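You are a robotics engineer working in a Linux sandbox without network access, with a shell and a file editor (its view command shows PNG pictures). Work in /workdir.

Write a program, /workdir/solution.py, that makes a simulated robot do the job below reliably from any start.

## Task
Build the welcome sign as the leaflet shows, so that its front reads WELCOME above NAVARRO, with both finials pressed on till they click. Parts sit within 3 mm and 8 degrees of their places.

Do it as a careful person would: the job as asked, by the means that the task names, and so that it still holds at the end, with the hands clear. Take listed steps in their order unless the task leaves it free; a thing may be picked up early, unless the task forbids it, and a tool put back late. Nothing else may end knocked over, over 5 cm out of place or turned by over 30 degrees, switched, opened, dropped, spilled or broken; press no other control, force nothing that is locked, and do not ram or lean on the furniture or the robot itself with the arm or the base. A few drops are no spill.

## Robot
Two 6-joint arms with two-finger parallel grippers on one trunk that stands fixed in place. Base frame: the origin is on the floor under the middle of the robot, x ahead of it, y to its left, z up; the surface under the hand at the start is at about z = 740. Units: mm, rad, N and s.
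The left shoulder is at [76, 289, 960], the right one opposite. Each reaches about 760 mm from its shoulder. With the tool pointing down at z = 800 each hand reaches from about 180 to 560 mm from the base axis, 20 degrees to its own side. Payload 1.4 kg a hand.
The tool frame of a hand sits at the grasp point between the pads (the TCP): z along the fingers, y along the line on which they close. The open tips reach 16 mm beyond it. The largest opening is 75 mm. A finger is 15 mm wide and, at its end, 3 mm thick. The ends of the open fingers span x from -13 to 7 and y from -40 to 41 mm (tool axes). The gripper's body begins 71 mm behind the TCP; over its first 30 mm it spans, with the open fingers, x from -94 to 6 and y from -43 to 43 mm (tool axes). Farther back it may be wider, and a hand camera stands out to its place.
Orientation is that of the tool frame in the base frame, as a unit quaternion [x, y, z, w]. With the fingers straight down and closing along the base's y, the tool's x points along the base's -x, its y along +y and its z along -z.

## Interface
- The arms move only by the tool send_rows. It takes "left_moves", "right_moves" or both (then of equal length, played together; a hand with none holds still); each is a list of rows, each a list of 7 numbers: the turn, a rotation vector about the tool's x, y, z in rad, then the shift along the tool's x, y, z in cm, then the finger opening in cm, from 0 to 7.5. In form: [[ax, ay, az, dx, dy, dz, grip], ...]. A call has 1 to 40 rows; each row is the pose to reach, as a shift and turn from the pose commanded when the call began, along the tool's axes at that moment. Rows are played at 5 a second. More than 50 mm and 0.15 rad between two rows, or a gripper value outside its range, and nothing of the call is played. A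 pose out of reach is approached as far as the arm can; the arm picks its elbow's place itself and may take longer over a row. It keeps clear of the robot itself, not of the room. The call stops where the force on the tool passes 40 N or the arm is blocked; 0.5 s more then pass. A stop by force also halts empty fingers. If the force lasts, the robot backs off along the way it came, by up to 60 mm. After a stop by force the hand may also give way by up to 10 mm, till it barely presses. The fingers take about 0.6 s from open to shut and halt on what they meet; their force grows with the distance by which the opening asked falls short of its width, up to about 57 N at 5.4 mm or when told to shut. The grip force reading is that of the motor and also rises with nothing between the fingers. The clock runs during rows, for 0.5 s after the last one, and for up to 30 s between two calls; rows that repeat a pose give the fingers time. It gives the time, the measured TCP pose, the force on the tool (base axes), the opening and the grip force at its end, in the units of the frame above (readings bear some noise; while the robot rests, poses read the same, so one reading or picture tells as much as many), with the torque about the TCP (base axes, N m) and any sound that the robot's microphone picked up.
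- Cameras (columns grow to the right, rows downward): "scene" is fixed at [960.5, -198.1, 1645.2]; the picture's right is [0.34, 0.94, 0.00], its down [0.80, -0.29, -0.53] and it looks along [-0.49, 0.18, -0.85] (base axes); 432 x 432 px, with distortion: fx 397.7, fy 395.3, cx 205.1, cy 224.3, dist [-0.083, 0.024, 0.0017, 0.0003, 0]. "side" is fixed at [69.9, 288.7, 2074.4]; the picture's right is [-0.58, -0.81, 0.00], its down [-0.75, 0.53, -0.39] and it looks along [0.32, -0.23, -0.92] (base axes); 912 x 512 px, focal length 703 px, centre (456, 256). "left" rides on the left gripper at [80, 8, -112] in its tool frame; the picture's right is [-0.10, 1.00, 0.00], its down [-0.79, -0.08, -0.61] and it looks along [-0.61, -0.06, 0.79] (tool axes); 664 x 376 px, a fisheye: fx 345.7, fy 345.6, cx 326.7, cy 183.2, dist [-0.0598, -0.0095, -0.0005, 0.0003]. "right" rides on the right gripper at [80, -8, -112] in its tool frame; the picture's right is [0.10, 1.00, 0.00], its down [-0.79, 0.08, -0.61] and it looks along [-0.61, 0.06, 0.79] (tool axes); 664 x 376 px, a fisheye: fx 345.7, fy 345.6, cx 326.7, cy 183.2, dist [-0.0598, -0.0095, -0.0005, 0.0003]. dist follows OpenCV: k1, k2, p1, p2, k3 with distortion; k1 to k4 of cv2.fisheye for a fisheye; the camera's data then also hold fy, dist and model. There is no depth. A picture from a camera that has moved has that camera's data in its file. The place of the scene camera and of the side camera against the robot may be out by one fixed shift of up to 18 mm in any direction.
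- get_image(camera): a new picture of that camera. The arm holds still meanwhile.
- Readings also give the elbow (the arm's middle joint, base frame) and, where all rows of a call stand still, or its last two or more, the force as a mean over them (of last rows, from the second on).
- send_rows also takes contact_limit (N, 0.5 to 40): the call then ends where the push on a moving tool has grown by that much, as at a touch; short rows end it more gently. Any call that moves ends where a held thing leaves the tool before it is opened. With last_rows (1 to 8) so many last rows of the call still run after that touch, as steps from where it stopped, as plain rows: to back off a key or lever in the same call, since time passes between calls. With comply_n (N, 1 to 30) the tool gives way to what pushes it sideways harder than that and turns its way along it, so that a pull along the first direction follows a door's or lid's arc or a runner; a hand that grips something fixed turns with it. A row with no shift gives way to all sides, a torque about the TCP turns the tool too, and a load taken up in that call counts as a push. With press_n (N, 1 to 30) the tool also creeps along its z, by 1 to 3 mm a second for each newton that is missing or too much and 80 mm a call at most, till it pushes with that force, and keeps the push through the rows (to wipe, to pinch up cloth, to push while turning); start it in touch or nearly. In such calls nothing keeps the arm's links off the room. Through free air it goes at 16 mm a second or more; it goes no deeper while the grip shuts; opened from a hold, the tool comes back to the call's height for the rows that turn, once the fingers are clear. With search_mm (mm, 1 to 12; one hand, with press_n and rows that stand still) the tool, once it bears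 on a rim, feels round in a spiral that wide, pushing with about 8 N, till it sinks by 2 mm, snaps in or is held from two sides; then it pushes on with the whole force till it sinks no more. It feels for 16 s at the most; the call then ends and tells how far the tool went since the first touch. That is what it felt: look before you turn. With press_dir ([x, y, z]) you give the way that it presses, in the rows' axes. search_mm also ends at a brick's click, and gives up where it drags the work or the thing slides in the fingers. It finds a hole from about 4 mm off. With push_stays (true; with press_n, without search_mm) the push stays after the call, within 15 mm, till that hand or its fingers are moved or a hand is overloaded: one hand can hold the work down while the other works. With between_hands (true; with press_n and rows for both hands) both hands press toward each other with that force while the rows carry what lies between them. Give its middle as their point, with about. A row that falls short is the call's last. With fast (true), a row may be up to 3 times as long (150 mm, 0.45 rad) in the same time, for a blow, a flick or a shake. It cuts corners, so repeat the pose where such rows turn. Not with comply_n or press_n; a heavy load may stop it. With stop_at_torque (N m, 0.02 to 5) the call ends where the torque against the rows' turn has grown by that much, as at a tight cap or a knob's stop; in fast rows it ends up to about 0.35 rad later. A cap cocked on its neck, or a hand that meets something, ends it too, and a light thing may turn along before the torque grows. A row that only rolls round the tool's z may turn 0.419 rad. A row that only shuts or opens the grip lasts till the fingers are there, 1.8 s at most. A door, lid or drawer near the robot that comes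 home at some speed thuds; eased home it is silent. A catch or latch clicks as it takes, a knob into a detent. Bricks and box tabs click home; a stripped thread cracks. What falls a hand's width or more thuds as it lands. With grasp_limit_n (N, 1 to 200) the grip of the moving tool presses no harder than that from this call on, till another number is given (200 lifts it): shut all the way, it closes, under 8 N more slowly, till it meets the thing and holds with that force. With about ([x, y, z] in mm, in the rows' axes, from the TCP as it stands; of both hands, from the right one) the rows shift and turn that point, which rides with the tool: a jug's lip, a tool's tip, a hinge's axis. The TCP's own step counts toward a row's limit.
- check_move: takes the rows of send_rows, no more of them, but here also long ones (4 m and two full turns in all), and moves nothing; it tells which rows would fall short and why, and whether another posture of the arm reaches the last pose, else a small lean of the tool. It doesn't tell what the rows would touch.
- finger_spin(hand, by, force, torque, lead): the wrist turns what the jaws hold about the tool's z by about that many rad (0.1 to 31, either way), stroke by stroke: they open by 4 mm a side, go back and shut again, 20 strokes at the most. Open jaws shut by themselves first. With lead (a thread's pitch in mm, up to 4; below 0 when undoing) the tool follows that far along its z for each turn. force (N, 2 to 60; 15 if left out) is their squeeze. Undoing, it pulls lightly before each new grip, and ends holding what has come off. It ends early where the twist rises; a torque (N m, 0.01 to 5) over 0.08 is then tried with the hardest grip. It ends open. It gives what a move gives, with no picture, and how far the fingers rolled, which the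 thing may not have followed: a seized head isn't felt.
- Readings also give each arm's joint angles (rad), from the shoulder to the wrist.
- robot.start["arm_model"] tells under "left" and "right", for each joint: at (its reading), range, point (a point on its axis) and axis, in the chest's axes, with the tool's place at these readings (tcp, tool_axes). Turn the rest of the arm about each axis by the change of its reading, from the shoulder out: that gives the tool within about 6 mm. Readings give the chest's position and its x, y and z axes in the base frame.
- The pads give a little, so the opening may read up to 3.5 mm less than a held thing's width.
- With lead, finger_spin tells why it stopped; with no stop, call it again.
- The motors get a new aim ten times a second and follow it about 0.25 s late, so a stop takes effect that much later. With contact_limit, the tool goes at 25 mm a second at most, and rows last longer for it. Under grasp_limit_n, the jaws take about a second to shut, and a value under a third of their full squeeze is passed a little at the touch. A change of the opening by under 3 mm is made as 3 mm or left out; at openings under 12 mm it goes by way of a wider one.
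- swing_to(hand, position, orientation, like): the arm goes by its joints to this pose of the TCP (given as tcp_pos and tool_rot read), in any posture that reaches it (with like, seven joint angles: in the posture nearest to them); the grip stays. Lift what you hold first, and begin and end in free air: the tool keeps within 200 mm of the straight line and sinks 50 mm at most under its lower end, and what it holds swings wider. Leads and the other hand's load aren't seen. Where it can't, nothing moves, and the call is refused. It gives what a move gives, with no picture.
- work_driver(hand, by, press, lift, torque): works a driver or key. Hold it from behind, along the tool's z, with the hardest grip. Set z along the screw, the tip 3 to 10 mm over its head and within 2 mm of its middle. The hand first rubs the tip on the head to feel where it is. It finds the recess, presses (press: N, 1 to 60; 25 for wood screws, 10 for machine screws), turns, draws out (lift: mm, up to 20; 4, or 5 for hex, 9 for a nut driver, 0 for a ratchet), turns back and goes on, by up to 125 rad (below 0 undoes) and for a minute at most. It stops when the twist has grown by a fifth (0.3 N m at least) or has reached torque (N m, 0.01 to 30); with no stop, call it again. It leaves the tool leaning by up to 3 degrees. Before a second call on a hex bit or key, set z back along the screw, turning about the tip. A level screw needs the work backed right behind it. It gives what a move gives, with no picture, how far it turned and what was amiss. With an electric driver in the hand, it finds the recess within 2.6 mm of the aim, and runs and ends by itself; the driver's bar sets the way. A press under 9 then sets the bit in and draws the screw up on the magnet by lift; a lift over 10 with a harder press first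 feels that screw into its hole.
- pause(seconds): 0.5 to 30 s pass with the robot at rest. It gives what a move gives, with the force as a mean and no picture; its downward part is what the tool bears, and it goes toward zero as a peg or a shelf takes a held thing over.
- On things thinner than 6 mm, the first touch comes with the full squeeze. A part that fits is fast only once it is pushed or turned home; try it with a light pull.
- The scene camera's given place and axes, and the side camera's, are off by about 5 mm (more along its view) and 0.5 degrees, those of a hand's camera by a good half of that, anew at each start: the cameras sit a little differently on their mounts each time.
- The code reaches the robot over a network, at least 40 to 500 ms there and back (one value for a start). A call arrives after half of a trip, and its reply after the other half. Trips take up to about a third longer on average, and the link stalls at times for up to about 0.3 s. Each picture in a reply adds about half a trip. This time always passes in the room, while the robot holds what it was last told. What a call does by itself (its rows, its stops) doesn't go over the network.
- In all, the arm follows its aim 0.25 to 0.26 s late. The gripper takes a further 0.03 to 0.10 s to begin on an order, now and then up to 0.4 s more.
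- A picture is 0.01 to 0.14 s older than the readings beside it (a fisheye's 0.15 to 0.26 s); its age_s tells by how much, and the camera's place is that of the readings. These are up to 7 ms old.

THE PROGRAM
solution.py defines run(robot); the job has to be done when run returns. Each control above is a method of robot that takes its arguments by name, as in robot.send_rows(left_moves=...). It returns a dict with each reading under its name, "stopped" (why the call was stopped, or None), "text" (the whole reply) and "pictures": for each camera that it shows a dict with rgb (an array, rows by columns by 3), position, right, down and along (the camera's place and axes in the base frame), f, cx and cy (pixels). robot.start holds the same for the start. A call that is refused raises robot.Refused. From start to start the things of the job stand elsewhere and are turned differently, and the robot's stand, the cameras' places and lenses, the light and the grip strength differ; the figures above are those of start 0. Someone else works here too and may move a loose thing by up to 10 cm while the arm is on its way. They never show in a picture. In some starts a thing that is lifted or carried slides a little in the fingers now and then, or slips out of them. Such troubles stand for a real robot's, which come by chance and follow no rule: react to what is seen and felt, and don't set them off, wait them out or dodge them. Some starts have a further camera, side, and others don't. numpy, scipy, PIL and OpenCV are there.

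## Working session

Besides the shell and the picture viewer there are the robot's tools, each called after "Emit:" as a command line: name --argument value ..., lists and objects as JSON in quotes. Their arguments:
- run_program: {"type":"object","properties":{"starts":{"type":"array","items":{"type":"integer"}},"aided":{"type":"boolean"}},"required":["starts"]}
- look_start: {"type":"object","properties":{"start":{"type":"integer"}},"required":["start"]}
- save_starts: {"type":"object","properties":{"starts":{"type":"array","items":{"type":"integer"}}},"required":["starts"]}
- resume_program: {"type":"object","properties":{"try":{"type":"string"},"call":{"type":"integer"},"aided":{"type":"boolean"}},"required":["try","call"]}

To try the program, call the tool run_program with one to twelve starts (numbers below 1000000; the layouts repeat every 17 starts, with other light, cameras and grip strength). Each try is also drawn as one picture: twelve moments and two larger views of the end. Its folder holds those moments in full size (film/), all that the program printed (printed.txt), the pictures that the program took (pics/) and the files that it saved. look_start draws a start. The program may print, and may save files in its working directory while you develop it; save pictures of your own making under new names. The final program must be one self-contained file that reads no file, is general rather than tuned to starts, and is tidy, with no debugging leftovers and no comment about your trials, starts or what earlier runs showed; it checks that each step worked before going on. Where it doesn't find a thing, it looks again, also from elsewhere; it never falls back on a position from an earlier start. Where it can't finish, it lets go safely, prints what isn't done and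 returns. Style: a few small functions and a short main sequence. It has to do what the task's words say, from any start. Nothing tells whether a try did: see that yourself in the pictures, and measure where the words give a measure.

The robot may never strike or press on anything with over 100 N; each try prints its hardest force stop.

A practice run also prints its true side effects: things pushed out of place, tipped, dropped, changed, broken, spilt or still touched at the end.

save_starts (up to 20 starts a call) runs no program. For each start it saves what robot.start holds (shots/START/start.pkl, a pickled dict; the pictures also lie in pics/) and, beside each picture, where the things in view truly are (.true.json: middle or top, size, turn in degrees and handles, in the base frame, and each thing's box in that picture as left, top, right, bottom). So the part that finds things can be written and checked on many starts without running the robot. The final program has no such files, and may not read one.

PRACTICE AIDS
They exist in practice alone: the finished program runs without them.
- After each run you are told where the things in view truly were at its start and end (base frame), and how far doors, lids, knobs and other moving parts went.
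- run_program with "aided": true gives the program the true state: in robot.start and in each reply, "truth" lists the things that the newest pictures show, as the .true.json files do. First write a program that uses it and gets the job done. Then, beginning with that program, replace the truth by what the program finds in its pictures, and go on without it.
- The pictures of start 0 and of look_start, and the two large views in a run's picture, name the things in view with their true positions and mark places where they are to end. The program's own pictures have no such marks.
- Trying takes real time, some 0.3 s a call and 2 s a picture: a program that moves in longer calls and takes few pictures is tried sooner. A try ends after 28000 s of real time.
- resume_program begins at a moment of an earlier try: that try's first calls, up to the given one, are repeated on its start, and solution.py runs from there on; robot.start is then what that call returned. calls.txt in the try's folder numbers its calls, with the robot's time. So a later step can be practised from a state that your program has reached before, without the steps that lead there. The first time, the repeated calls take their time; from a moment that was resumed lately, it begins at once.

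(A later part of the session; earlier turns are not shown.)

Emit:
run_program --starts '[63,64,65,66,67,68,69,70,71]'

```text
start 63: the program ran to its end; ended at 1448 s after 558 calls; force stops 0; side effects: none; picture: runs/040_start63/film.png
truly, at the start (base frame, mm): sign base middle [573.0, -14.0, 753.0], turned -74.0 degrees; sign post middle [623.0, 353.0, 808.0], turned -104.0 degrees; sign post middle [606.0, 285.0, 808.0], turned -104.0 degrees; letter rail middle [378.0, -53.0, 751.0], turned -101.0 degrees; letter block middle [644.0, -240.0, 763.0], turned -82.0 degrees; letter block middle [477.0, 372.0, 763.0], turned -81.0 degrees; letter block middle [563.0, -446.0, 763.0], turned -94.0 degrees; letter block middle [578.0, 205.0, 763.0], turned -72.0 degrees; letter block middle [496.0, -230.0, 763.0], turned -91.0 degrees; letter block middle [528.0, 199.0, 763.0], turned -89.0 degrees; letter block middle [443.0, -259.0, 763.0], turned -112.0 degrees; letter block middle [429.0, 326.0, 763.0], turned -90.0 degrees; letter block middle [431.0, -381.0, 763.0], turned -55.0 degrees; letter block middle [355.0, 336.0, 763.0], turned -69.0 degrees; letter block middle [419.0, 193.0, 763.0], turned -110.0 degrees; letter block middle [393.0, -262.0, 763.0], turned -124.0 degrees
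truly, at the end (base frame, mm): sign base middle [444.0, -27.0, 753.0], turned -90.0 degrees; sign post middle [478.0, 123.0, 808.0], turned 0.0 degrees; sign post middle [477.0, -177.0, 808.0], turned 180.0 degrees; letter rail middle [478.0, -26.0, 843.0], turned -90.0 degrees; letter block middle [478.0, 88.0, 865.0], turned -90.0 degrees; letter block middle [478.0, 50.0, 865.0], turned -90.0 degrees; letter block middle [477.0, 12.0, 865.0], turned -90.0 degrees; letter block middle [478.0, -26.0, 865.0], turned -90.0 degrees; letter block middle [409.0, -140.0, 777.0], turned -90.0 degrees; letter block middle [478.0, -102.0, 865.0], turned -91.0 degrees; letter block middle [477.0, -140.0, 865.0], turned -90.0 degrees; letter block middle [410.0, 88.0, 777.0], turned -91.0 degrees; letter block middle [410.0, -26.0, 777.0], turned -91.0 degrees; letter block middle [411.0, 12.0, 777.0], turned -90.0 degrees; letter block middle [410.0, 50.0, 777.0], turned -92.0 degrees; letter block middle [410.0, -102.0, 777.0], turned -91.0 degrees
[451 1140s] TROUBLE the left hand is held up
[554 1433s]    reads letter W W 0.42
The sign is built.

start 64: the program ran to its end; ended at 1270 s after 538 calls; force stops 0; side effects: none; picture: runs/040_start64/film.png
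truly, at the start (base frame, mm): sign base middle [493.0, 96.0, 753.0], turned -90.0 degrees; sign post middle [647.0, 456.0, 808.0], turned -106.0 degrees; sign post middle [627.0, 388.0, 808.0], turned -106.0 degrees; letter rail middle [394.0, 7.0, 751.0], turned -90.0 degrees; letter block middle [620.0, -277.0, 763.0], turned -87.0 degrees; letter block middle [480.0, 340.0, 763.0], turned -95.0 degrees; letter block middle [384.0, -241.0, 763.0], turned -113.0 degrees; letter block middle [329.0, 332.0, 763.0], turned -114.0 degrees; letter block middle [542.0, -117.0, 763.0], turned -125.0 degrees; letter block middle [623.0, 262.0, 763.0], turned -71.0 degrees; letter block middle [464.0, -146.0, 763.0], turned -126.0 degrees; letter block middle [501.0, 446.0, 763.0], turned -123.0 degrees; letter block middle [435.0, -245.0, 763.0], turned -71.0 degrees; letter block middle [431.0, 414.0, 763.0], turned -60.0 degrees; letter block middle [525.0, 332.0, 763.0], turned -78.0 degrees; letter block middle [646.0, -225.0, 763.0], turned -94.0 degrees
truly, at the end (base frame, mm): sign base middle [489.0, 95.0, 753.0], turned -90.0 degrees; sign post middle [523.0, 245.0, 808.0], turned 180.0 degrees; sign post middle [523.0, -55.0, 808.0], turned 90.0 degrees; letter rail middle [523.0, 96.0, 843.0], turned -90.0 degrees; letter block middle [523.0, 210.0, 865.0], turned -90.0 degrees; letter block middle [522.0, 172.0, 865.0], turned -90.0 degrees; letter block middle [522.0, 134.0, 865.0], turned -89.0 degrees; letter block middle [523.0, 96.0, 865.0], turned -90.0 degrees; letter block middle [455.0, -19.0, 777.0], turned -91.0 degrees; letter block middle [523.0, 20.0, 865.0], turned -90.0 degrees; letter block middle [523.0, -18.0, 865.0], turned -90.0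 degrees; letter block middle [455.0, 209.0, 777.0], turned -92.0 degrees; letter block middle [455.0, 96.0, 777.0], turned -90.0 degrees; letter block middle [455.0, 134.0, 777.0], turned -91.0 degrees; letter block middle [455.0, 171.0, 777.0], turned -92.0 degrees; letter block middle [455.0, 20.0, 777.0], turned -91.0 degrees
[534 1256s]    reads letter E E 0.52
The sign is built.

start 65: the program ran to its end; ended at 1302 s after 582 calls; force stops 0; side effects: none; picture: runs/040_start65/film.png
truly, at the start (base frame, mm): sign base middle [615.0, 53.0, 753.0], turned -79.0 degrees; sign post middle [643.0, 364.0, 808.0], turned -89.0 degrees; sign post middle [645.0, 294.0, 808.0], turned -89.0 degrees; letter rail middle [427.0, -16.0, 751.0], turned -77.0 degrees; letter block middle [537.0, -304.0, 763.0], turned -78.0 degrees; letter block middle [455.0, 323.0, 763.0], turned -84.0 degrees; letter block middle [527.0, -253.0, 763.0], turned -98.0 degrees; letter block middle [545.0, 391.0, 763.0], turned -61.0 degrees; letter block middle [612.0, -168.0, 763.0], turned -99.0 degrees; letter block middle [477.0, 249.0, 763.0], turned -92.0 degrees; letter block middle [404.0, -230.0, 763.0], turned -69.0 degrees; letter block middle [553.0, 463.0, 763.0], turned -122.0 degrees; letter block middle [532.0, -159.0, 763.0], turned -96.0 degrees; letter block middle [376.0, 410.0, 763.0], turned -125.0 degrees; letter block middle [559.0, 310.0, 763.0], turned -55.0 degrees; letter block middle [456.0, -262.0, 763.0], turned -100.0 degrees
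truly, at the end (base frame, mm): sign base middle [452.0, 37.0, 753.0], turned -90.0 degrees; sign post middle [487.0, 187.0, 808.0], turned -90.0 degrees; sign post middle [486.0, -113.0, 808.0], turned 180.0 degrees; letter rail middle [486.0, 37.0, 843.0], turned -90.0 degrees; letter block middle [486.0, 151.0, 865.0], turned -90.0 degrees; letter block middle [486.0, 113.0, 865.0], turned -91.0 degrees; letter block middle [486.0, 75.0, 865.0], turned -90.0 degrees; letter block middle [486.0, 37.0, 865.0], turned -90.0 degrees; letter block middle [418.0, -77.0, 777.0], turned -90.0 degrees; letter block middle [486.0, -38.0, 865.0], turned -91.0 degrees; letter block middle [486.0, -77.0, 865.0], turned -90.0 degrees; letter block middle [419.0, 150.0, 777.0], turned -90.0 degrees; letter block middle [418.0, 37.0, 777.0], turned -90.0 degrees; letter block middle [418.0, 74.0, 777.0], turned -90.0 degrees; letter block middle [418.0, 113.0, 777.0], turned -90.0 degrees; letter block middle [418.0, -39.0, 777.0], turned -90.0 degrees
[318 684s] TROUBLE the finial is not where it was
[578 1288s]    reads letter L L 0.55
The sign is built.

start 66: the program ran to its end; ended at 1484 s after 588 calls; force stops 0; side effects: none; picture: runs/040_start66/film.png
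truly, at the start (base frame, mm): sign base middle [524.0, -51.0, 753.0], turned -70.0 degrees; sign post middle [629.0, 274.0, 808.0], turned -96.0 degrees; sign post middle [622.0, 205.0, 808.0], turned -96.0 degrees; letter rail middle [315.0, -64.0, 751.0], turned -79.0 degrees; letter block middle [346.0, -342.0, 763.0], turned -127.0 degrees; letter block middle [343.0, 250.0, 763.0], turned -84.0 degrees; letter block middle [289.0, -330.0, 763.0], turned -99.0 degrees; letter block middle [322.0, 179.0, 763.0], turned -85.0 degrees; letter block middle [507.0, -265.0, 763.0], turned -72.0 degrees; letter block middle [473.0, 168.0, 763.0], turned -62.0 degrees; letter block middle [514.0, -373.0, 763.0], turned -75.0 degrees; letter block middle [437.0, 380.0, 763.0], turned -84.0 degrees; letter block middle [416.0, -334.0, 763.0], turned -119.0 degrees; letter block middle [405.0, 250.0, 763.0], turned -121.0 degrees; letter block middle [517.0, 216.0, 763.0], turned -66.0 degrees; letter block middle [380.0, -269.0, 763.0], turned -69.0 degrees
truly, at the end (base frame, mm): sign base middle [439.0, -35.0, 753.0], turned -90.0 degrees; sign post middle [473.0, 115.0, 808.0], turned -90.0 degrees; sign post middle [472.0, -185.0, 808.0], turned 180.0 degrees; letter rail middle [473.0, -35.0, 843.0], turned -90.0 degrees; letter block middle [473.0, 79.0, 865.0], turned -90.0 degrees; letter block middle [473.0, 42.0, 865.0], turned -90.0 degrees; letter block middle [473.0, 3.0, 865.0], turned -91.0 degrees; letter block middle [473.0, -34.0, 865.0], turned -90.0 degrees; letter block middle [405.0, -149.0, 777.0], turned -90.0 degrees; letter block middle [473.0, -110.0, 865.0], turned -90.0 degrees; letter block middle [472.0, -148.0, 865.0], turned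 -90.0 degrees; letter block middle [406.0, 79.0, 777.0], turned -91.0 degrees; letter block middle [405.0, -35.0, 777.0], turned -92.0 degrees; letter block middle [405.0, 3.0, 777.0], turned -91.0 degrees; letter block middle [405.0, 41.0, 777.0], turned -92.0 degrees; letter block middle [405.0, -110.0, 777.0], turned -90.0 degrees
[173 385s] TROUBLE the letter A does not go into its place
[509 1271s] TROUBLE the fingers did not close on the letter M
[584 1468s]    reads letter M M 0.43
The sign is built.

start 67: the program ran to its end; ended at 1569 s after 564 calls; force stops 0; side effects: none; picture: runs/040_start67/film.png
truly, at the start (base frame, mm): sign base middle [575.0, -18.0, 753.0], turned -85.0 degrees; sign post middle [642.0, 349.0, 808.0], turned -76.0 degrees; sign post middle [659.0, 281.0, 808.0], turned -76.0 degrees; letter rail middle [399.0, -40.0, 751.0], turned -107.0 degrees; letter block middle [621.0, -358.0, 763.0], turned -79.0 degrees; letter block middle [573.0, 377.0, 763.0], turned -84.0 degrees; letter block middle [399.0, -314.0, 763.0], turned -114.0 degrees; letter block middle [401.0, 197.0, 763.0], turned -67.0 degrees; letter block middle [559.0, -255.0, 763.0], turned -91.0 degrees; letter block middle [492.0, 203.0, 763.0], turned -100.0 degrees; letter block middle [375.0, -262.0, 763.0], turned -110.0 degrees; letter block middle [517.0, 360.0, 763.0], turned -62.0 degrees; letter block middle [486.0, -363.0, 763.0], turned -92.0 degrees; letter block middle [399.0, 265.0, 763.0], turned -127.0 degrees; letter block middle [565.0, 317.0, 763.0], turned -104.0 degrees; letter block middle [564.0, -306.0, 763.0], turned -101.0 degrees
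truly, at the end (base frame, mm): sign base middle [451.0, -13.0, 753.0], turned -92.0 degrees; sign post middle [491.0, 135.0, 808.0], turned 178.0 degrees; sign post middle [479.0, -165.0, 808.0], turned 178.0 degrees; letter rail middle [484.0, -14.0, 843.0], turned -92.0 degrees; letter block middle [489.0, 100.0, 865.0], turned -92.0 degrees; letter block middle [488.0, 62.0, 865.0], turned -92.0 degrees; letter block middle [486.0, 24.0, 865.0], turned -92.0 degrees; letter block middle [485.0, -14.0, 865.0], turned -92.0 degrees; letter block middle [412.0, -126.0, 777.0], turned -92.0 degrees; letter block middle [482.0, -90.0, 865.0], turned -93.0 degrees; letter block middle [480.0, -128.0, 865.0], turned -92.0 degrees; letter block middle [421.0, 102.0, 777.0], turned -93.0 degrees; letter block middle [417.0, -12.0, 777.0], turned -94.0 degrees; letter block middle [419.0, 26.0, 777.0], turned -93.0 degrees; letter block middle [420.0, 64.0, 777.0], turned -94.0 degrees; letter block middle [414.0, -88.0, 777.0], turned -92.0 degrees
[560 1553s]    reads letter W W 0.42
The sign is built.

start 68: the program ran to its end; ended at 1378 s after 515 calls; force stops 0; side effects: none; picture: runs/040_start68/film.png
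truly, at the start (base frame, mm): sign base middle [576.0, 4.0, 753.0], turned -97.0 degrees; sign post middle [619.0, 319.0, 808.0], turned -104.0 degrees; sign post middle [602.0, 251.0, 808.0], turned -104.0 degrees; letter rail middle [365.0, -38.0, 751.0], turned -82.0 degrees; letter block middle [603.0, -322.0, 763.0], turned -83.0 degrees; letter block middle [514.0, 339.0, 763.0], turned -91.0 degrees; letter block middle [373.0, -401.0, 763.0], turned -73.0 degrees; letter block middle [320.0, 264.0, 763.0], turned -58.0 degrees; letter block middle [454.0, -175.0, 763.0], turned -63.0 degrees; letter block middle [503.0, 218.0, 763.0], turned -69.0 degrees; letter block middle [463.0, -269.0, 763.0], turned -80.0 degrees; letter block middle [464.0, 428.0, 763.0], turned -89.0 degrees; letter block middle [513.0, -247.0, 763.0], turned -61.0 degrees; letter block middle [375.0, 314.0, 763.0], turned -112.0 degrees; letter block middle [495.0, 284.0, 763.0], turned -103.0 degrees; letter block middle [583.0, -238.0, 763.0], turned -108.0 degrees
truly, at the end (base frame, mm): sign base middle [451.0, -1.0, 753.0], turned -80.0 degrees; sign post middle [510.0, -143.0, 808.0], turned 100.0 degrees; sign post middle [457.0, 152.0, 808.0], turned -80.0 degrees; letter rail middle [484.0, 5.0, 843.0], turned -80.0 degrees; letter block middle [463.0, 117.0, 865.0], turned -80.0 degrees; letter block middle [470.0, 79.0, 865.0], turned -80.0 degrees; letter block middle [477.0, 42.0, 865.0], turned -80.0 degrees; letter block middle [483.0, 5.0, 865.0], turned -80.0 degrees; letter block middle [437.0, -119.0, 777.0], turned -80.0 degrees; letter block middle [497.0, -70.0, 865.0], turned -80.0 degrees; letter block middle [504.0, -108.0, 865.0], turned -79.0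 degrees; letter block middle [397.0, 105.0, 777.0], turned -81.0 degrees; letter block middle [417.0, -7.0, 777.0], turned -81.0 degrees; letter block middle [411.0, 31.0, 777.0], turned -80.0 degrees; letter block middle [404.0, 68.0, 777.0], turned -81.0 degrees; letter block middle [431.0, -82.0, 777.0], turned -80.0 degrees
[511 1361s]    reads letter C C 0.55
The sign is built.

start 69: the program ran to its end; ended at 1834 s after 824 calls; force stops 0; side effects: none; picture: runs/040_start69/film.png
truly, at the start (base frame, mm): sign base middle [529.0, 46.0, 753.0], turned -99.0 degrees; sign post middle [614.0, 416.0, 808.0], turned -90.0 degrees; sign post middle [614.0, 346.0, 808.0], turned -90.0 degrees; letter rail middle [382.0, 47.0, 751.0], turned -90.0 degrees; letter block middle [566.0, -339.0, 763.0], turned -112.0 degrees; letter block middle [530.0, 390.0, 763.0], turned -101.0 degrees; letter block middle [377.0, -264.0, 763.0], turned -71.0 degrees; letter block middle [405.0, 404.0, 763.0], turned -80.0 degrees; letter block middle [650.0, -85.0, 763.0], turned -64.0 degrees; letter block middle [618.0, 266.0, 763.0], turned -115.0 degrees; letter block middle [479.0, -226.0, 763.0], turned -105.0 degrees; letter block middle [484.0, 355.0, 763.0], turned -59.0 degrees; letter block middle [459.0, -300.0, 763.0], turned -62.0 degrees; letter block middle [320.0, 376.0, 763.0], turned -97.0 degrees; letter block middle [508.0, 272.0, 763.0], turned -93.0 degrees; letter block middle [649.0, -222.0, 763.0], turned -134.0 degrees
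truly, at the end (base frame, mm): sign base middle [446.0, 15.0, 753.0], turned -88.0 degrees; sign post middle [475.0, 166.0, 808.0], turned -88.0 degrees; sign post middle [485.0, -134.0, 808.0], turned -178.0 degrees; letter rail middle [480.0, 17.0, 843.0], turned -88.0 degrees; letter block middle [476.0, 131.0, 865.0], turned -88.0 degrees; letter block middle [477.0, 93.0, 865.0], turned -88.0 degrees; letter block middle [478.0, 55.0, 865.0], turned -88.0 degrees; letter block middle [480.0, 16.0, 865.0], turned -88.0 degrees; letter block middle [416.0, -100.0, 777.0], turned -88.0 degrees; letter block middle [483.0, -59.0, 865.0], turned -88.0 degrees; letter block middle [483.0, -97.0, 865.0], turned -89.0 degrees; letter block middle [408.0, 128.0, 777.0], turned -90.0 degrees; letter block middle [412.0, 14.0, 777.0], turned -89.0 degrees; letter block middle [411.0, 52.0, 777.0], turned -88.0 degrees; letter block middle [409.0, 90.0, 777.0], turned -90.0 degrees; letter block middle [415.0, -61.0, 777.0], turned -88.0 degrees
[485 1096s] TROUBLE the right hand is held up
[558 1242s] TROUBLE the letter O is not where it was
[590 1310s] TROUBLE the letter O is not where it was
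[622 1380s] TROUBLE the letter O is not where it was
[654 1449s] TROUBLE the letter O is not where it was
[718 1577s] TROUBLE the letter O is not where it was
[820 1819s]    reads letter O O 0.55
The sign is built.

start 70: the program ran to its end; ended at 1256 s after 547 calls; force stops 0; side effects: none; picture: runs/040_start70/film.png
truly, at the start (base frame, mm): sign base middle [505.0, 11.0, 753.0], turned -94.0 degrees; sign post middle [674.0, 288.0, 808.0], turned -66.0 degrees; sign post middle [703.0, 224.0, 808.0], turned -66.0 degrees; letter rail middle [375.0, 4.0, 751.0], turned -98.0 degrees; letter block middle [560.0, -369.0, 763.0], turned -114.0 degrees; letter block middle [505.0, 347.0, 763.0], turned -71.0 degrees; letter block middle [446.0, -428.0, 763.0], turned -63.0 degrees; letter block middle [402.0, 257.0, 763.0], turned -87.0 degrees; letter block middle [616.0, -173.0, 763.0], turned -83.0 degrees; letter block middle [485.0, 234.0, 763.0], turned -107.0 degrees; letter block middle [442.0, -274.0, 763.0], turned -107.0 degrees; letter block middle [578.0, 342.0, 763.0], turned -123.0 degrees; letter block middle [538.0, -226.0, 763.0], turned -61.0 degrees; letter block middle [324.0, 246.0, 763.0], turned -118.0 degrees; letter block middle [521.0, 292.0, 763.0], turned -61.0 degrees; letter block middle [444.0, -220.0, 763.0], turned -118.0 degrees
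truly, at the end (base frame, mm): sign base middle [440.0, 0.0, 753.0], turned -90.0 degrees; sign post middle [474.0, 150.0, 808.0], turned 0.0 degrees; sign post middle [474.0, -150.0, 808.0], turned 180.0 degrees; letter rail middle [474.0, 0.0, 843.0], turned -90.0 degrees; letter block middle [474.0, 115.0, 865.0], turned -91.0 degrees; letter block middle [474.0, 76.0, 865.0], turned -90.0 degrees; letter block middle [474.0, 38.0, 865.0], turned -90.0 degrees; letter block middle [474.0, 1.0, 865.0], turned -91.0 degrees; letter block middle [406.0, -114.0, 777.0], turned -90.0 degrees; letter block middle [474.0, -75.0, 865.0], turned -91.0 degrees; letter block middle [474.0, -114.0, 865.0], turned -90.0 degrees; letter block middle [406.0, 114.0, 777.0], turned -92.0 degrees; letter block middle [406.0, 0.0, 777.0], turned -92.0 degrees; letter block middle [406.0, 39.0, 777.0], turned -91.0 degrees; letter block middle [406.0, 76.0, 777.0], turned -92.0 degrees; letter block middle [406.0, -75.0, 777.0], turned -90.0 degrees
[86 128s] TROUBLE stopped in row 5 (right hand): the held thing left the tool; the commanded pose is now the measured one
[543 1242s]    reads letter M M 0.43
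The sign is built.

start 71: the program ran to its end; ended at 1186 s after 506 calls; force stops 0; side effects: none; picture: runs/040_start71/film.png
truly, at the start (base frame, mm): sign base middle [518.0, -51.0, 753.0], turned -94.0 degrees; sign post middle [567.0, 251.0, 808.0], turned -97.0 degrees; sign post middle [558.0, 182.0, 808.0], turned -97.0 degrees; letter rail middle [337.0, -97.0, 751.0], turned -102.0 degrees; letter block middle [583.0, -372.0, 763.0], turned -100.0 degrees; letter block middle [434.0, 279.0, 763.0], turned -109.0 degrees; letter block middle [330.0, -460.0, 763.0], turned -110.0 degrees; letter block middle [275.0, 141.0, 763.0], turned -55.0 degrees; letter block middle [428.0, -291.0, 763.0], turned -78.0 degrees; letter block middle [437.0, 197.0, 763.0], turned -86.0 degrees; letter block middle [258.0, -282.0, 763.0], turned -74.0 degrees; letter block middle [374.0, 379.0, 763.0], turned -117.0 degrees; letter block middle [398.0, -348.0, 763.0], turned -90.0 degrees; letter block middle [297.0, 307.0, 763.0], turned -105.0 degrees; letter block middle [485.0, 236.0, 763.0], turned -66.0 degrees; letter block middle [526.0, -309.0, 763.0], turned -122.0 degrees
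truly, at the end (base frame, mm): sign base middle [451.0, -27.0, 753.0], turned -99.0 degrees; sign post middle [508.0, 116.0, 808.0], turned -99.0 degrees; sign post middle [460.0, -181.0, 808.0], turned 171.0 degrees; letter rail middle [484.0, -32.0, 843.0], turned -99.0 degrees; letter block middle [502.0, 81.0, 865.0], turned -99.0 degrees; letter block middle [496.0, 43.0, 865.0], turned -100.0 degrees; letter block middle [489.0, 6.0, 865.0], turned -100.0 degrees; letter block middle [484.0, -32.0, 865.0], turned -99.0 degrees; letter block middle [399.0, -134.0, 777.0], turned -99.0 degrees; letter block middle [472.0, -107.0, 865.0], turned -100.0 degrees; letter block middle [465.0, -145.0, 865.0], turned -99.0 degrees; letter block middle [436.0, 92.0, 777.0], turned -99.0 degrees; letter block middle [417.0, -21.0, 777.0], turned -100.0 degrees; letter block middle [424.0, 17.0, 777.0], turned -99.0 degrees; letter block middle [430.0, 54.0, 777.0], turned -99.0 degrees; letter block middle [405.0, -96.0, 777.0], turned -99.0 degrees
[502 1171s]    reads letter E E 0.53
The sign is built.
```

```bash
cd /workdir; ls; ls runs | tail -20; wc -l src/*.py dev/final_solution.py; cat solution.py
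```

```text
dev
pics
runs
shots
solution.py
src
start0
tmp
037_start53
037_start54
038_start53
039_start55
039_start56
039_start57
039_start58
039_start59
039_start60
039_start61
039_start62
040_start63
040_start64
040_start65
040_start66
040_start67
040_start68
040_start69
040_start70
040_start71
   148 src/10_geometry.py
   224 src/20_parts.py
   233 src/30_vision.py
    39 src/33_read.py
   154 src/35_find.py
   175 src/40_arm.py
   103 src/45_calibrate.py
   285 src/50_scene.py
   210 src/60_plan.py
   287 src/70_moves.py
   143 src/80_main.py
  1996 dev/final_solution.py
  3997 total
import sys; sys.path.insert(0,'/workdir/dev')
from harness import *
def run(robot):
    w=setup(robot); checkpoints(); quiet(sign.run,w)
```

```bash
cd /workdir; cat src/70_moves.py
```

```text
# ---------------------------------------------------------------- taking and leaving parts

DOWN = np.array([0.0, 0.0, -1.0])


def sight_held(scene, arm, view):
    """Corrects the held part's pose in the hand, where it may have slid or turned; False if it is not seen there."""
    slides = [view.tool @ shift(*PAD) @ turn(y=angle) @ shift(*[0, 0, slide] - PAD) @ arm.held.local
              for angle in (0, 12, -12, 24, -24, 36, -36) for slide in (0, 8)]
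    return sight(scene, view, arm.held, (2, 0.5, 2, 0.6, 2.5, 0.6), (), view.tool[:3, :3], slides[1:], 0.64)


def check_hold(scene, arm, view):
    """Raises Trouble unless the view shows the held part much as it was taken."""
    seen = sight_held(scene, arm, view)
    slide = step_of(shift(*-PAD) @ arm.held.local @ arm.hold.grip @ shift(*PAD))
    if not seen or np.linalg.norm(slide[:3]) > 9 or np.linalg.norm(slide[3:]) > 15:
        raise Trouble(f"the {arm.held} has slid in the fingers")


def reads_right(view, block, others=()):
    """Whether the view bears out a block's letter. If not, what it shows outweighs what was read before."""
    scores = letter_scores(view, block.pose, others)
    log("   reads", block, list(GLYPHS)[scores.argmax()], scores.max())
    right = scores[list(GLYPHS).index(block.letter)] > max(scores.max() - 0.2, -0.1)
    block.scores = block.scores + (1 if right else 10) * scores
    return right


def sight_host(scene, view, host, *left_out):
    """Corrects the pose of the sign, going by its base or by the rail on it."""
    base, local = scene.base, host.local
    base.put(level(base.pose, TABLE + 26))
    if not sight(scene, view, host, (3, 3, 2, 0.4, 0.4, 1), scene.riders(host, *left_out), guesses=slots_off(host)):
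        raise Trouble(f"the {host} is not where it was")
    if host is not base:
        base.put(host.pose @ inv(local))
        host.local = local


def find_again(scene, view, part):
    """Makes sure of a part, and of a block's letter, from close by."""
    if part is scene.base:
        return sight_host(scene, view, part)
    if part.host:
        return check_seat(scene, view, part, 8)
    slant = 0.5 if tilt(part.pose) < 3 else 2
    before, doubt = part.middle, (4, 4, 2, slant, slant, 2 if part.shape is RAIL else 7)
    if not sight(scene, view, part, doubt, guesses=slots_off(part), sure=0.75) or np.linalg.norm(part.middle - before) > 14:
        scene.forget(part)
        raise Trouble(f"the {part} is not where it was")
    if part.shape is BLOCK:
        letter, scores = part.letter, np.array([letter_scores(view, part.pose @ flip, scene.others(part)) for flip in FLIPS])
        if scores.max() > max(scores[0].max(), 0) + 0.2 or scores[0].max() < -0.2:
            scene.forget(part)
            raise Trouble(f"the {part} is the other way round")
        part.scores = part.scores + scores[0]
        scene.name_letters()
        if part.letter != letter:
            raise Trouble(f"the {letter} reads {part.letter} from close by")
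    scene.review(view, part)


def take(scene, arm, part, hold, start):
    """Grips the part where it stands; start is its pose as the hold counts it."""
    log("take", part, arm.name, start, "lean", 180 - tilt(start @ hold.grip), "final", hold.final)
    part.put(start, part.host)
    scene.tried.append((arm, hold))
    arm.grip = hold.opening
    travel(scene, arm, hover_over(part.shape, part.pose, part.pose @ hold.grip))
    arm.settle(arm.goal)
    find_again(scene, arm.look(), part)
    grip = part.pose @ hold.grip
    if np.linalg.norm(grip[:3, 3] - (start @ hold.grip)[:3, 3]) > 16 or scene.room_for_hand(arm, grip, hold.opening, [part]) < -2:
        raise Trouble(f"the {part} has to be taken another way")
    pinch = part.shape in (BASE, RAIL)
    arm.feel((shift(z=10) @ grip, NO_FORCE, row_count(arm.goal, grip, 20)), (grip, DOWN * 2 * pinch, 3), calm=5 + 3 * pinch, shake=0.5)
    log("   at grip", step_of(inv(arm.pose) @ grip))
    if np.linalg.norm((arm.pose - grip)[:3, 3]) < 9:
        arm.set_grip(0)
    log("   gripped", arm.opening, step_of(inv(arm.pose) @ grip))
    if abs(arm.opening + 1 - hold.width) > 2.5:
        if part is not scene.base and not part.host:
            scene.forget(part)
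        raise Trouble(f"the fingers did not close on the {part}")
    part.put(arm.pose @ nudge(step_of(inv(arm.pose) @ grip) * [1, 0, 1, 0, 1, 0]) @ inv(hold.grip), arm)
    arm.held, arm.hold, arm.width = part, hold, arm.opening


def pick_up(scene, route):
    """Takes and lifts a part, and returns a view of it in the hand."""
    take(scene, route.arm, route.part, route.hold, route.start)
    route.arm.move(shift(z=30) @ route.arm.goal, 12)
    return route.arm.look()


def let_go(arm, spare, host=None):
    """Takes the strain out of the arm, opens the fingers by a little and draws them off upward."""
    part = arm.held
    arm.feel((arm.pose, NO_FORCE, 2), shake=0.4, calm=3)
    part.put(part.pose, host)
    arm.held = None
    arm.set_grip(arm.opening + spare)
    arm.move(shift(z=hover_over(part.shape, part.pose, arm.goal)[2, 3] - arm.goal[2, 3] + 8) @ arm.goal, 10)


def put_down(scene, arm, where):
    """Sets the held part on the table. If it cannot be set down squarely, it has to be looked for afterwards."""
    part = arm.held
    if room_to_set_down(scene, arm, where) < -3:
        where = place_for_held(scene, arm)
    planned, as_taken = part.local, abs(arm.opening + 1 - arm.hold.width) < 3
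    travel(scene, arm, shift(z=25 if as_taken else 70) @ where @ inv(planned))
    square = as_taken and sight_held(scene, arm, arm.look()) and room_to_set_down(scene, arm, where) >= -3
    if square:
        arm.settle(shift(z=8) @ where @ inv(part.local))
    part.local, goal = part.local if square else planned, shift(z=-8) @ arm.goal
    for _ in range(16):  # a light push makes the arm sink, until the table bears it
        arm.feel((goal, 2.5 * DOWN, 5), shake=0.5, calm=5)
        drop = goal[2, 3] - arm.pose[2, 3]
        log("   sunk", drop)
        if drop < 2:
            break
        goal = shift(z=-drop) @ goal
    let_go(arm, 14)
    part.put(shift(*(part.middle - Part(part.shape, where).middle)[:2]) @ where)
    if not square:
        scene.forget(part)


def relocate(scene, route):
    sight_held(scene, route.arm, pick_up(scene, route))
    log("   to", route.end)
    put_down(scene, route.arm, route.end)


def draw_base(scene, route):
    """Slides the base over the table."""
    arm = route.arm
    take(scene, arm, scene.base, route.hold, route.start)
    goal = route.end @ inv(scene.base.local)
    pull = 4 * unit(goal[:3, 3] - arm.goal[:3, 3]) + DOWN
    arm.feel((arm.goal, pull, 3), (goal, pull, row_count(arm.goal, goal, 12)), shake=0, calm=1)
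    let_go(arm, 16)
    locate_base(scene, look_at(scene, arm, [scene.base.middle]))
    if np.linalg.norm((scene.base.pose - route.end)[:3, 3]) > 35:
        raise Trouble("the base did not follow the hand")


# ---------------------------------------------------------------- seating parts in the sign

def line_up(scene, arm, host, offset):
    """Brings the held part to a pose against its host, going by the camera."""
    part = arm.held
    travel(scene, arm, shift(z=10) @ host.pose @ offset @ inv(part.local))
    for attempt in range(5):
        view = arm.look()
        check_hold(scene, arm, view)
        sight_host(scene, view, host)
        miss = step_of(inv(host.pose @ offset) @ part.pose)
        log("   miss", miss)
        if attempt and np.linalg.norm(miss[:3] * [1, 1, 0.8]) < 2 + attempt / 2:
            return
        arm.settle(host.pose @ offset @ inv(part.local))
    raise Trouble(f"the {part} cannot be lined up with its place")


def short_of(part, seat):
    """How far a part stands above its seat; of the rail, each of the two ends."""
    ends = np.array([(-POST_X, 0, 0), (POST_X, 0, 0)]) * (part.shape is RAIL)
    return apply(inv(seat) @ part.pose, ends)[:, 2]


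def slide_in(scene, arm, host, local):
    """Sets a corner of a block or post into its hole, slides it to the hole's corner, rights it and pushes it home."""
    part = arm.held
    half, depth, roll, past = ((16, 8), SLOT_DEPTH, 5, 0.6) if part.shape is BLOCK else ((7.8, 7.8), TENON, 10, 2)
    corner = np.array([half[0], -half[1], 0])

    def tipped(x, y, z, share=1.0):
        return local @ shift(*corner + [x, y, z + depth]) @ turn(x=11 * share, y=roll * share) @ shift(*-corner)

    def step(offset, push, rows):
        return host.pose @ offset @ inv(part.local), host.pose[:3, :3] @ push, rows

    line_up(scene, arm, host, tipped(-2.5, 4, 5))
    lever = apply(part.pose, corner) - arm.pose[:3, 3]
    arm.feel(step(tipped(-2.5, 4, -2), (0, 0, -1.5), 4), step(tipped(0.4, 3, -2.5), (1.2, 0, -1.5), 5),
             step(tipped(0.4, -past, -3.5), (1, -1.5, -2), 6), step(tipped(0.3, -past, -7, 0), (0.5, -0.7, -2.5), 9),
             step(local @ shift(y=-past / 2), (0, 0, -4), 5), lever=lever, calm=6)


PECKS = np.vstack([np.zeros((1, 2)), 1.9 * circle(6)[1][[0, 3, 1, 4, 2, 5], :2], 3.6 * circle(9)[1][:, :2]])


def lower_over(scene, arm, host, local):
    """Sets the rail or a finial onto the pins. An end that rests on its pin is lifted and tried a little aside."""
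    part, rail = arm.held, arm.held.shape is RAIL
    top, ends, resting_ends = PIN_END + (22 if rail else 2), np.zeros((2, 2)), np.ones(2, bool)

    def step(offset, push, rows):
        return host.pose @ local @ offset @ inv(part.local), push * DOWN, rows

    line_up(scene, arm, host, local @ shift(z=top + 7))
    for x, y in PECKS:
        ends[:, 0], ends[resting_ends, 1] = x if resting_ends.all() else ends[0, 0], y
        aside = shift(*ends.mean(0)) @ turn(z=np.degrees((ends[1, 1] - ends[0, 1]) / (2 * POST_X)))
        arm.feel(step(shift(z=top + 5) @ aside, 0, 4), step(shift(z=top - 9) @ aside, 0.5, 9), calm=3)
        resting_ends = short_of(part, host.pose @ local) > top - 4
        log("   peck", ends.ravel(), short_of(part, host.pose @ local))
        if not resting_ends.any():
            return arm.feel(step(shift(z=0 if rail else 2), 3, 14 if rail else 3), calm=5)


SEATING = {  # the way in, how far the part may stop short, and how far the fingers have room to open
    BLOCK: (slide_in, 3, 5), POST: (slide_in, 3, 12), RAIL: (lower_over, 4, 14), FINIAL: (lower_over, 6.5, 10)}


def seat(scene, arm, host, local, turned):
    """Puts the held part, turned that way, into its place in the sign, lets go and checks that it sits there."""
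    part = arm.held
    way_in, short, spare = SEATING[part.shape]
    for attempt in range(4):
        way_in(scene, arm, host, local @ shift(*DICE.normal(size=2) * 0.5 * attempt) @ turned)
        log("   seated?", step_of(inv(host.pose @ local @ turned) @ part.pose))
        if short_of(part, host.pose @ local).mean() < short:
            part.put(host.pose @ local @ turned, arm)
            let_go(arm, spare, host)
            part.local = local
            return check_seat(scene, arm.look(), part, 5) if part.shape is not FINIAL else None
        arm.move(shift(z=25) @ arm.pose, 10)
    raise Trouble(f"the {part} does not go into its place")


def check_seat(scene, view, part, allowed):
    """How far the view shows a part off its place. If it is higher than allowed, it counts as loose and Trouble is raised."""
    local = part.local
    sight_host(scene, view, part.host, part)
    if not sight(scene, view, part, (1.5, 1.5, 2, 2, 2, 2)):
        scene.forget(part)
        raise Trouble(f"the {part} is not in its place")
    miss = step_of(inv(local) @ part.local)
    log("   sits", part, miss)
    if abs(miss[2]) > allowed or (np.abs(miss[3:5]).max() > 7 and part.shape is not FINIAL):
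        part.put(part.pose)
        raise Trouble(f"the {part} does not sit right")
    part.local = local
    return miss


def press_home(scene, finial):
    """Grips a finial on its pin with the nearer arm, which is the stiffer, and presses ever harder till it clicks."""
    arm, rail, local = scene.nearer_arm(finial.middle), finial.host, finial.local
    start = shift(*finial.pose[:3, 3]) @ turn(z=bearing(arm, finial.middle) - 90)
    holds = [Hold(aim((0, 0, BALL_Z + 1), 90, lean), 24, 0) for lean in range(8, 41, 3)]
    take(scene, arm, finial, next((hold for hold in holds if arm.leeway(start @ hold.grip) > 8), holds[-1]), start)
    grip, arm.heard, arm.held = arm.pose, "", None
    finial.put(rail.pose @ local, rail)
    for force in (12, 20, 26, 31, 35, 39):
        arm.feel((grip, force * DOWN, 4), shake=0.4, calm=3)
        log("   pressed", force, (arm.pose - grip)[:3, 3], arm.reply[arm.name + "_ft_force"], arm.heard)
        finial.pressed = "snap" in arm.heard or "click" in arm.heard
        if finial.pressed:
            break
    arm.feel((grip, NO_FORCE, 6), shake=0.4, calm=3)
    open_and_rise(arm)
    if not finial.pressed:
        raise Trouble("the finial did not click")


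def press_down(scene, block, x):
    """Presses with the shut fingers on a block's top, at x from its middle."""
    arm = scene.nearer_arm(block.middle)
    touches = [aim((x, 0, 46), 90, lean) @ inv(shift(*FINGERTIP)) for lean in range(25, 50, 5)]
    touch = next((touch for touch in touches if arm.leeway(block.pose @ touch) > 8), touches[-1])
    arm.grip, block.pressed = 0, True
    travel(scene, arm, shift(z=20) @ block.pose @ touch)
    arm.settle(arm.goal)
    sight_host(scene, arm.look(), block.host, block)
    arm.feel((block.pose @ touch, NO_FORCE, 6), (block.pose @ touch, 6 * DOWN, 4), calm=5)
    arm.move(shift(z=40) @ arm.goal, 8)


def open_and_rise(arm):
    if arm.grip == 0:
        arm.set_grip(min(arm.opening + 14, OPEN))
    arm.move(shift(z=45) @ arm.goal, 12)
```

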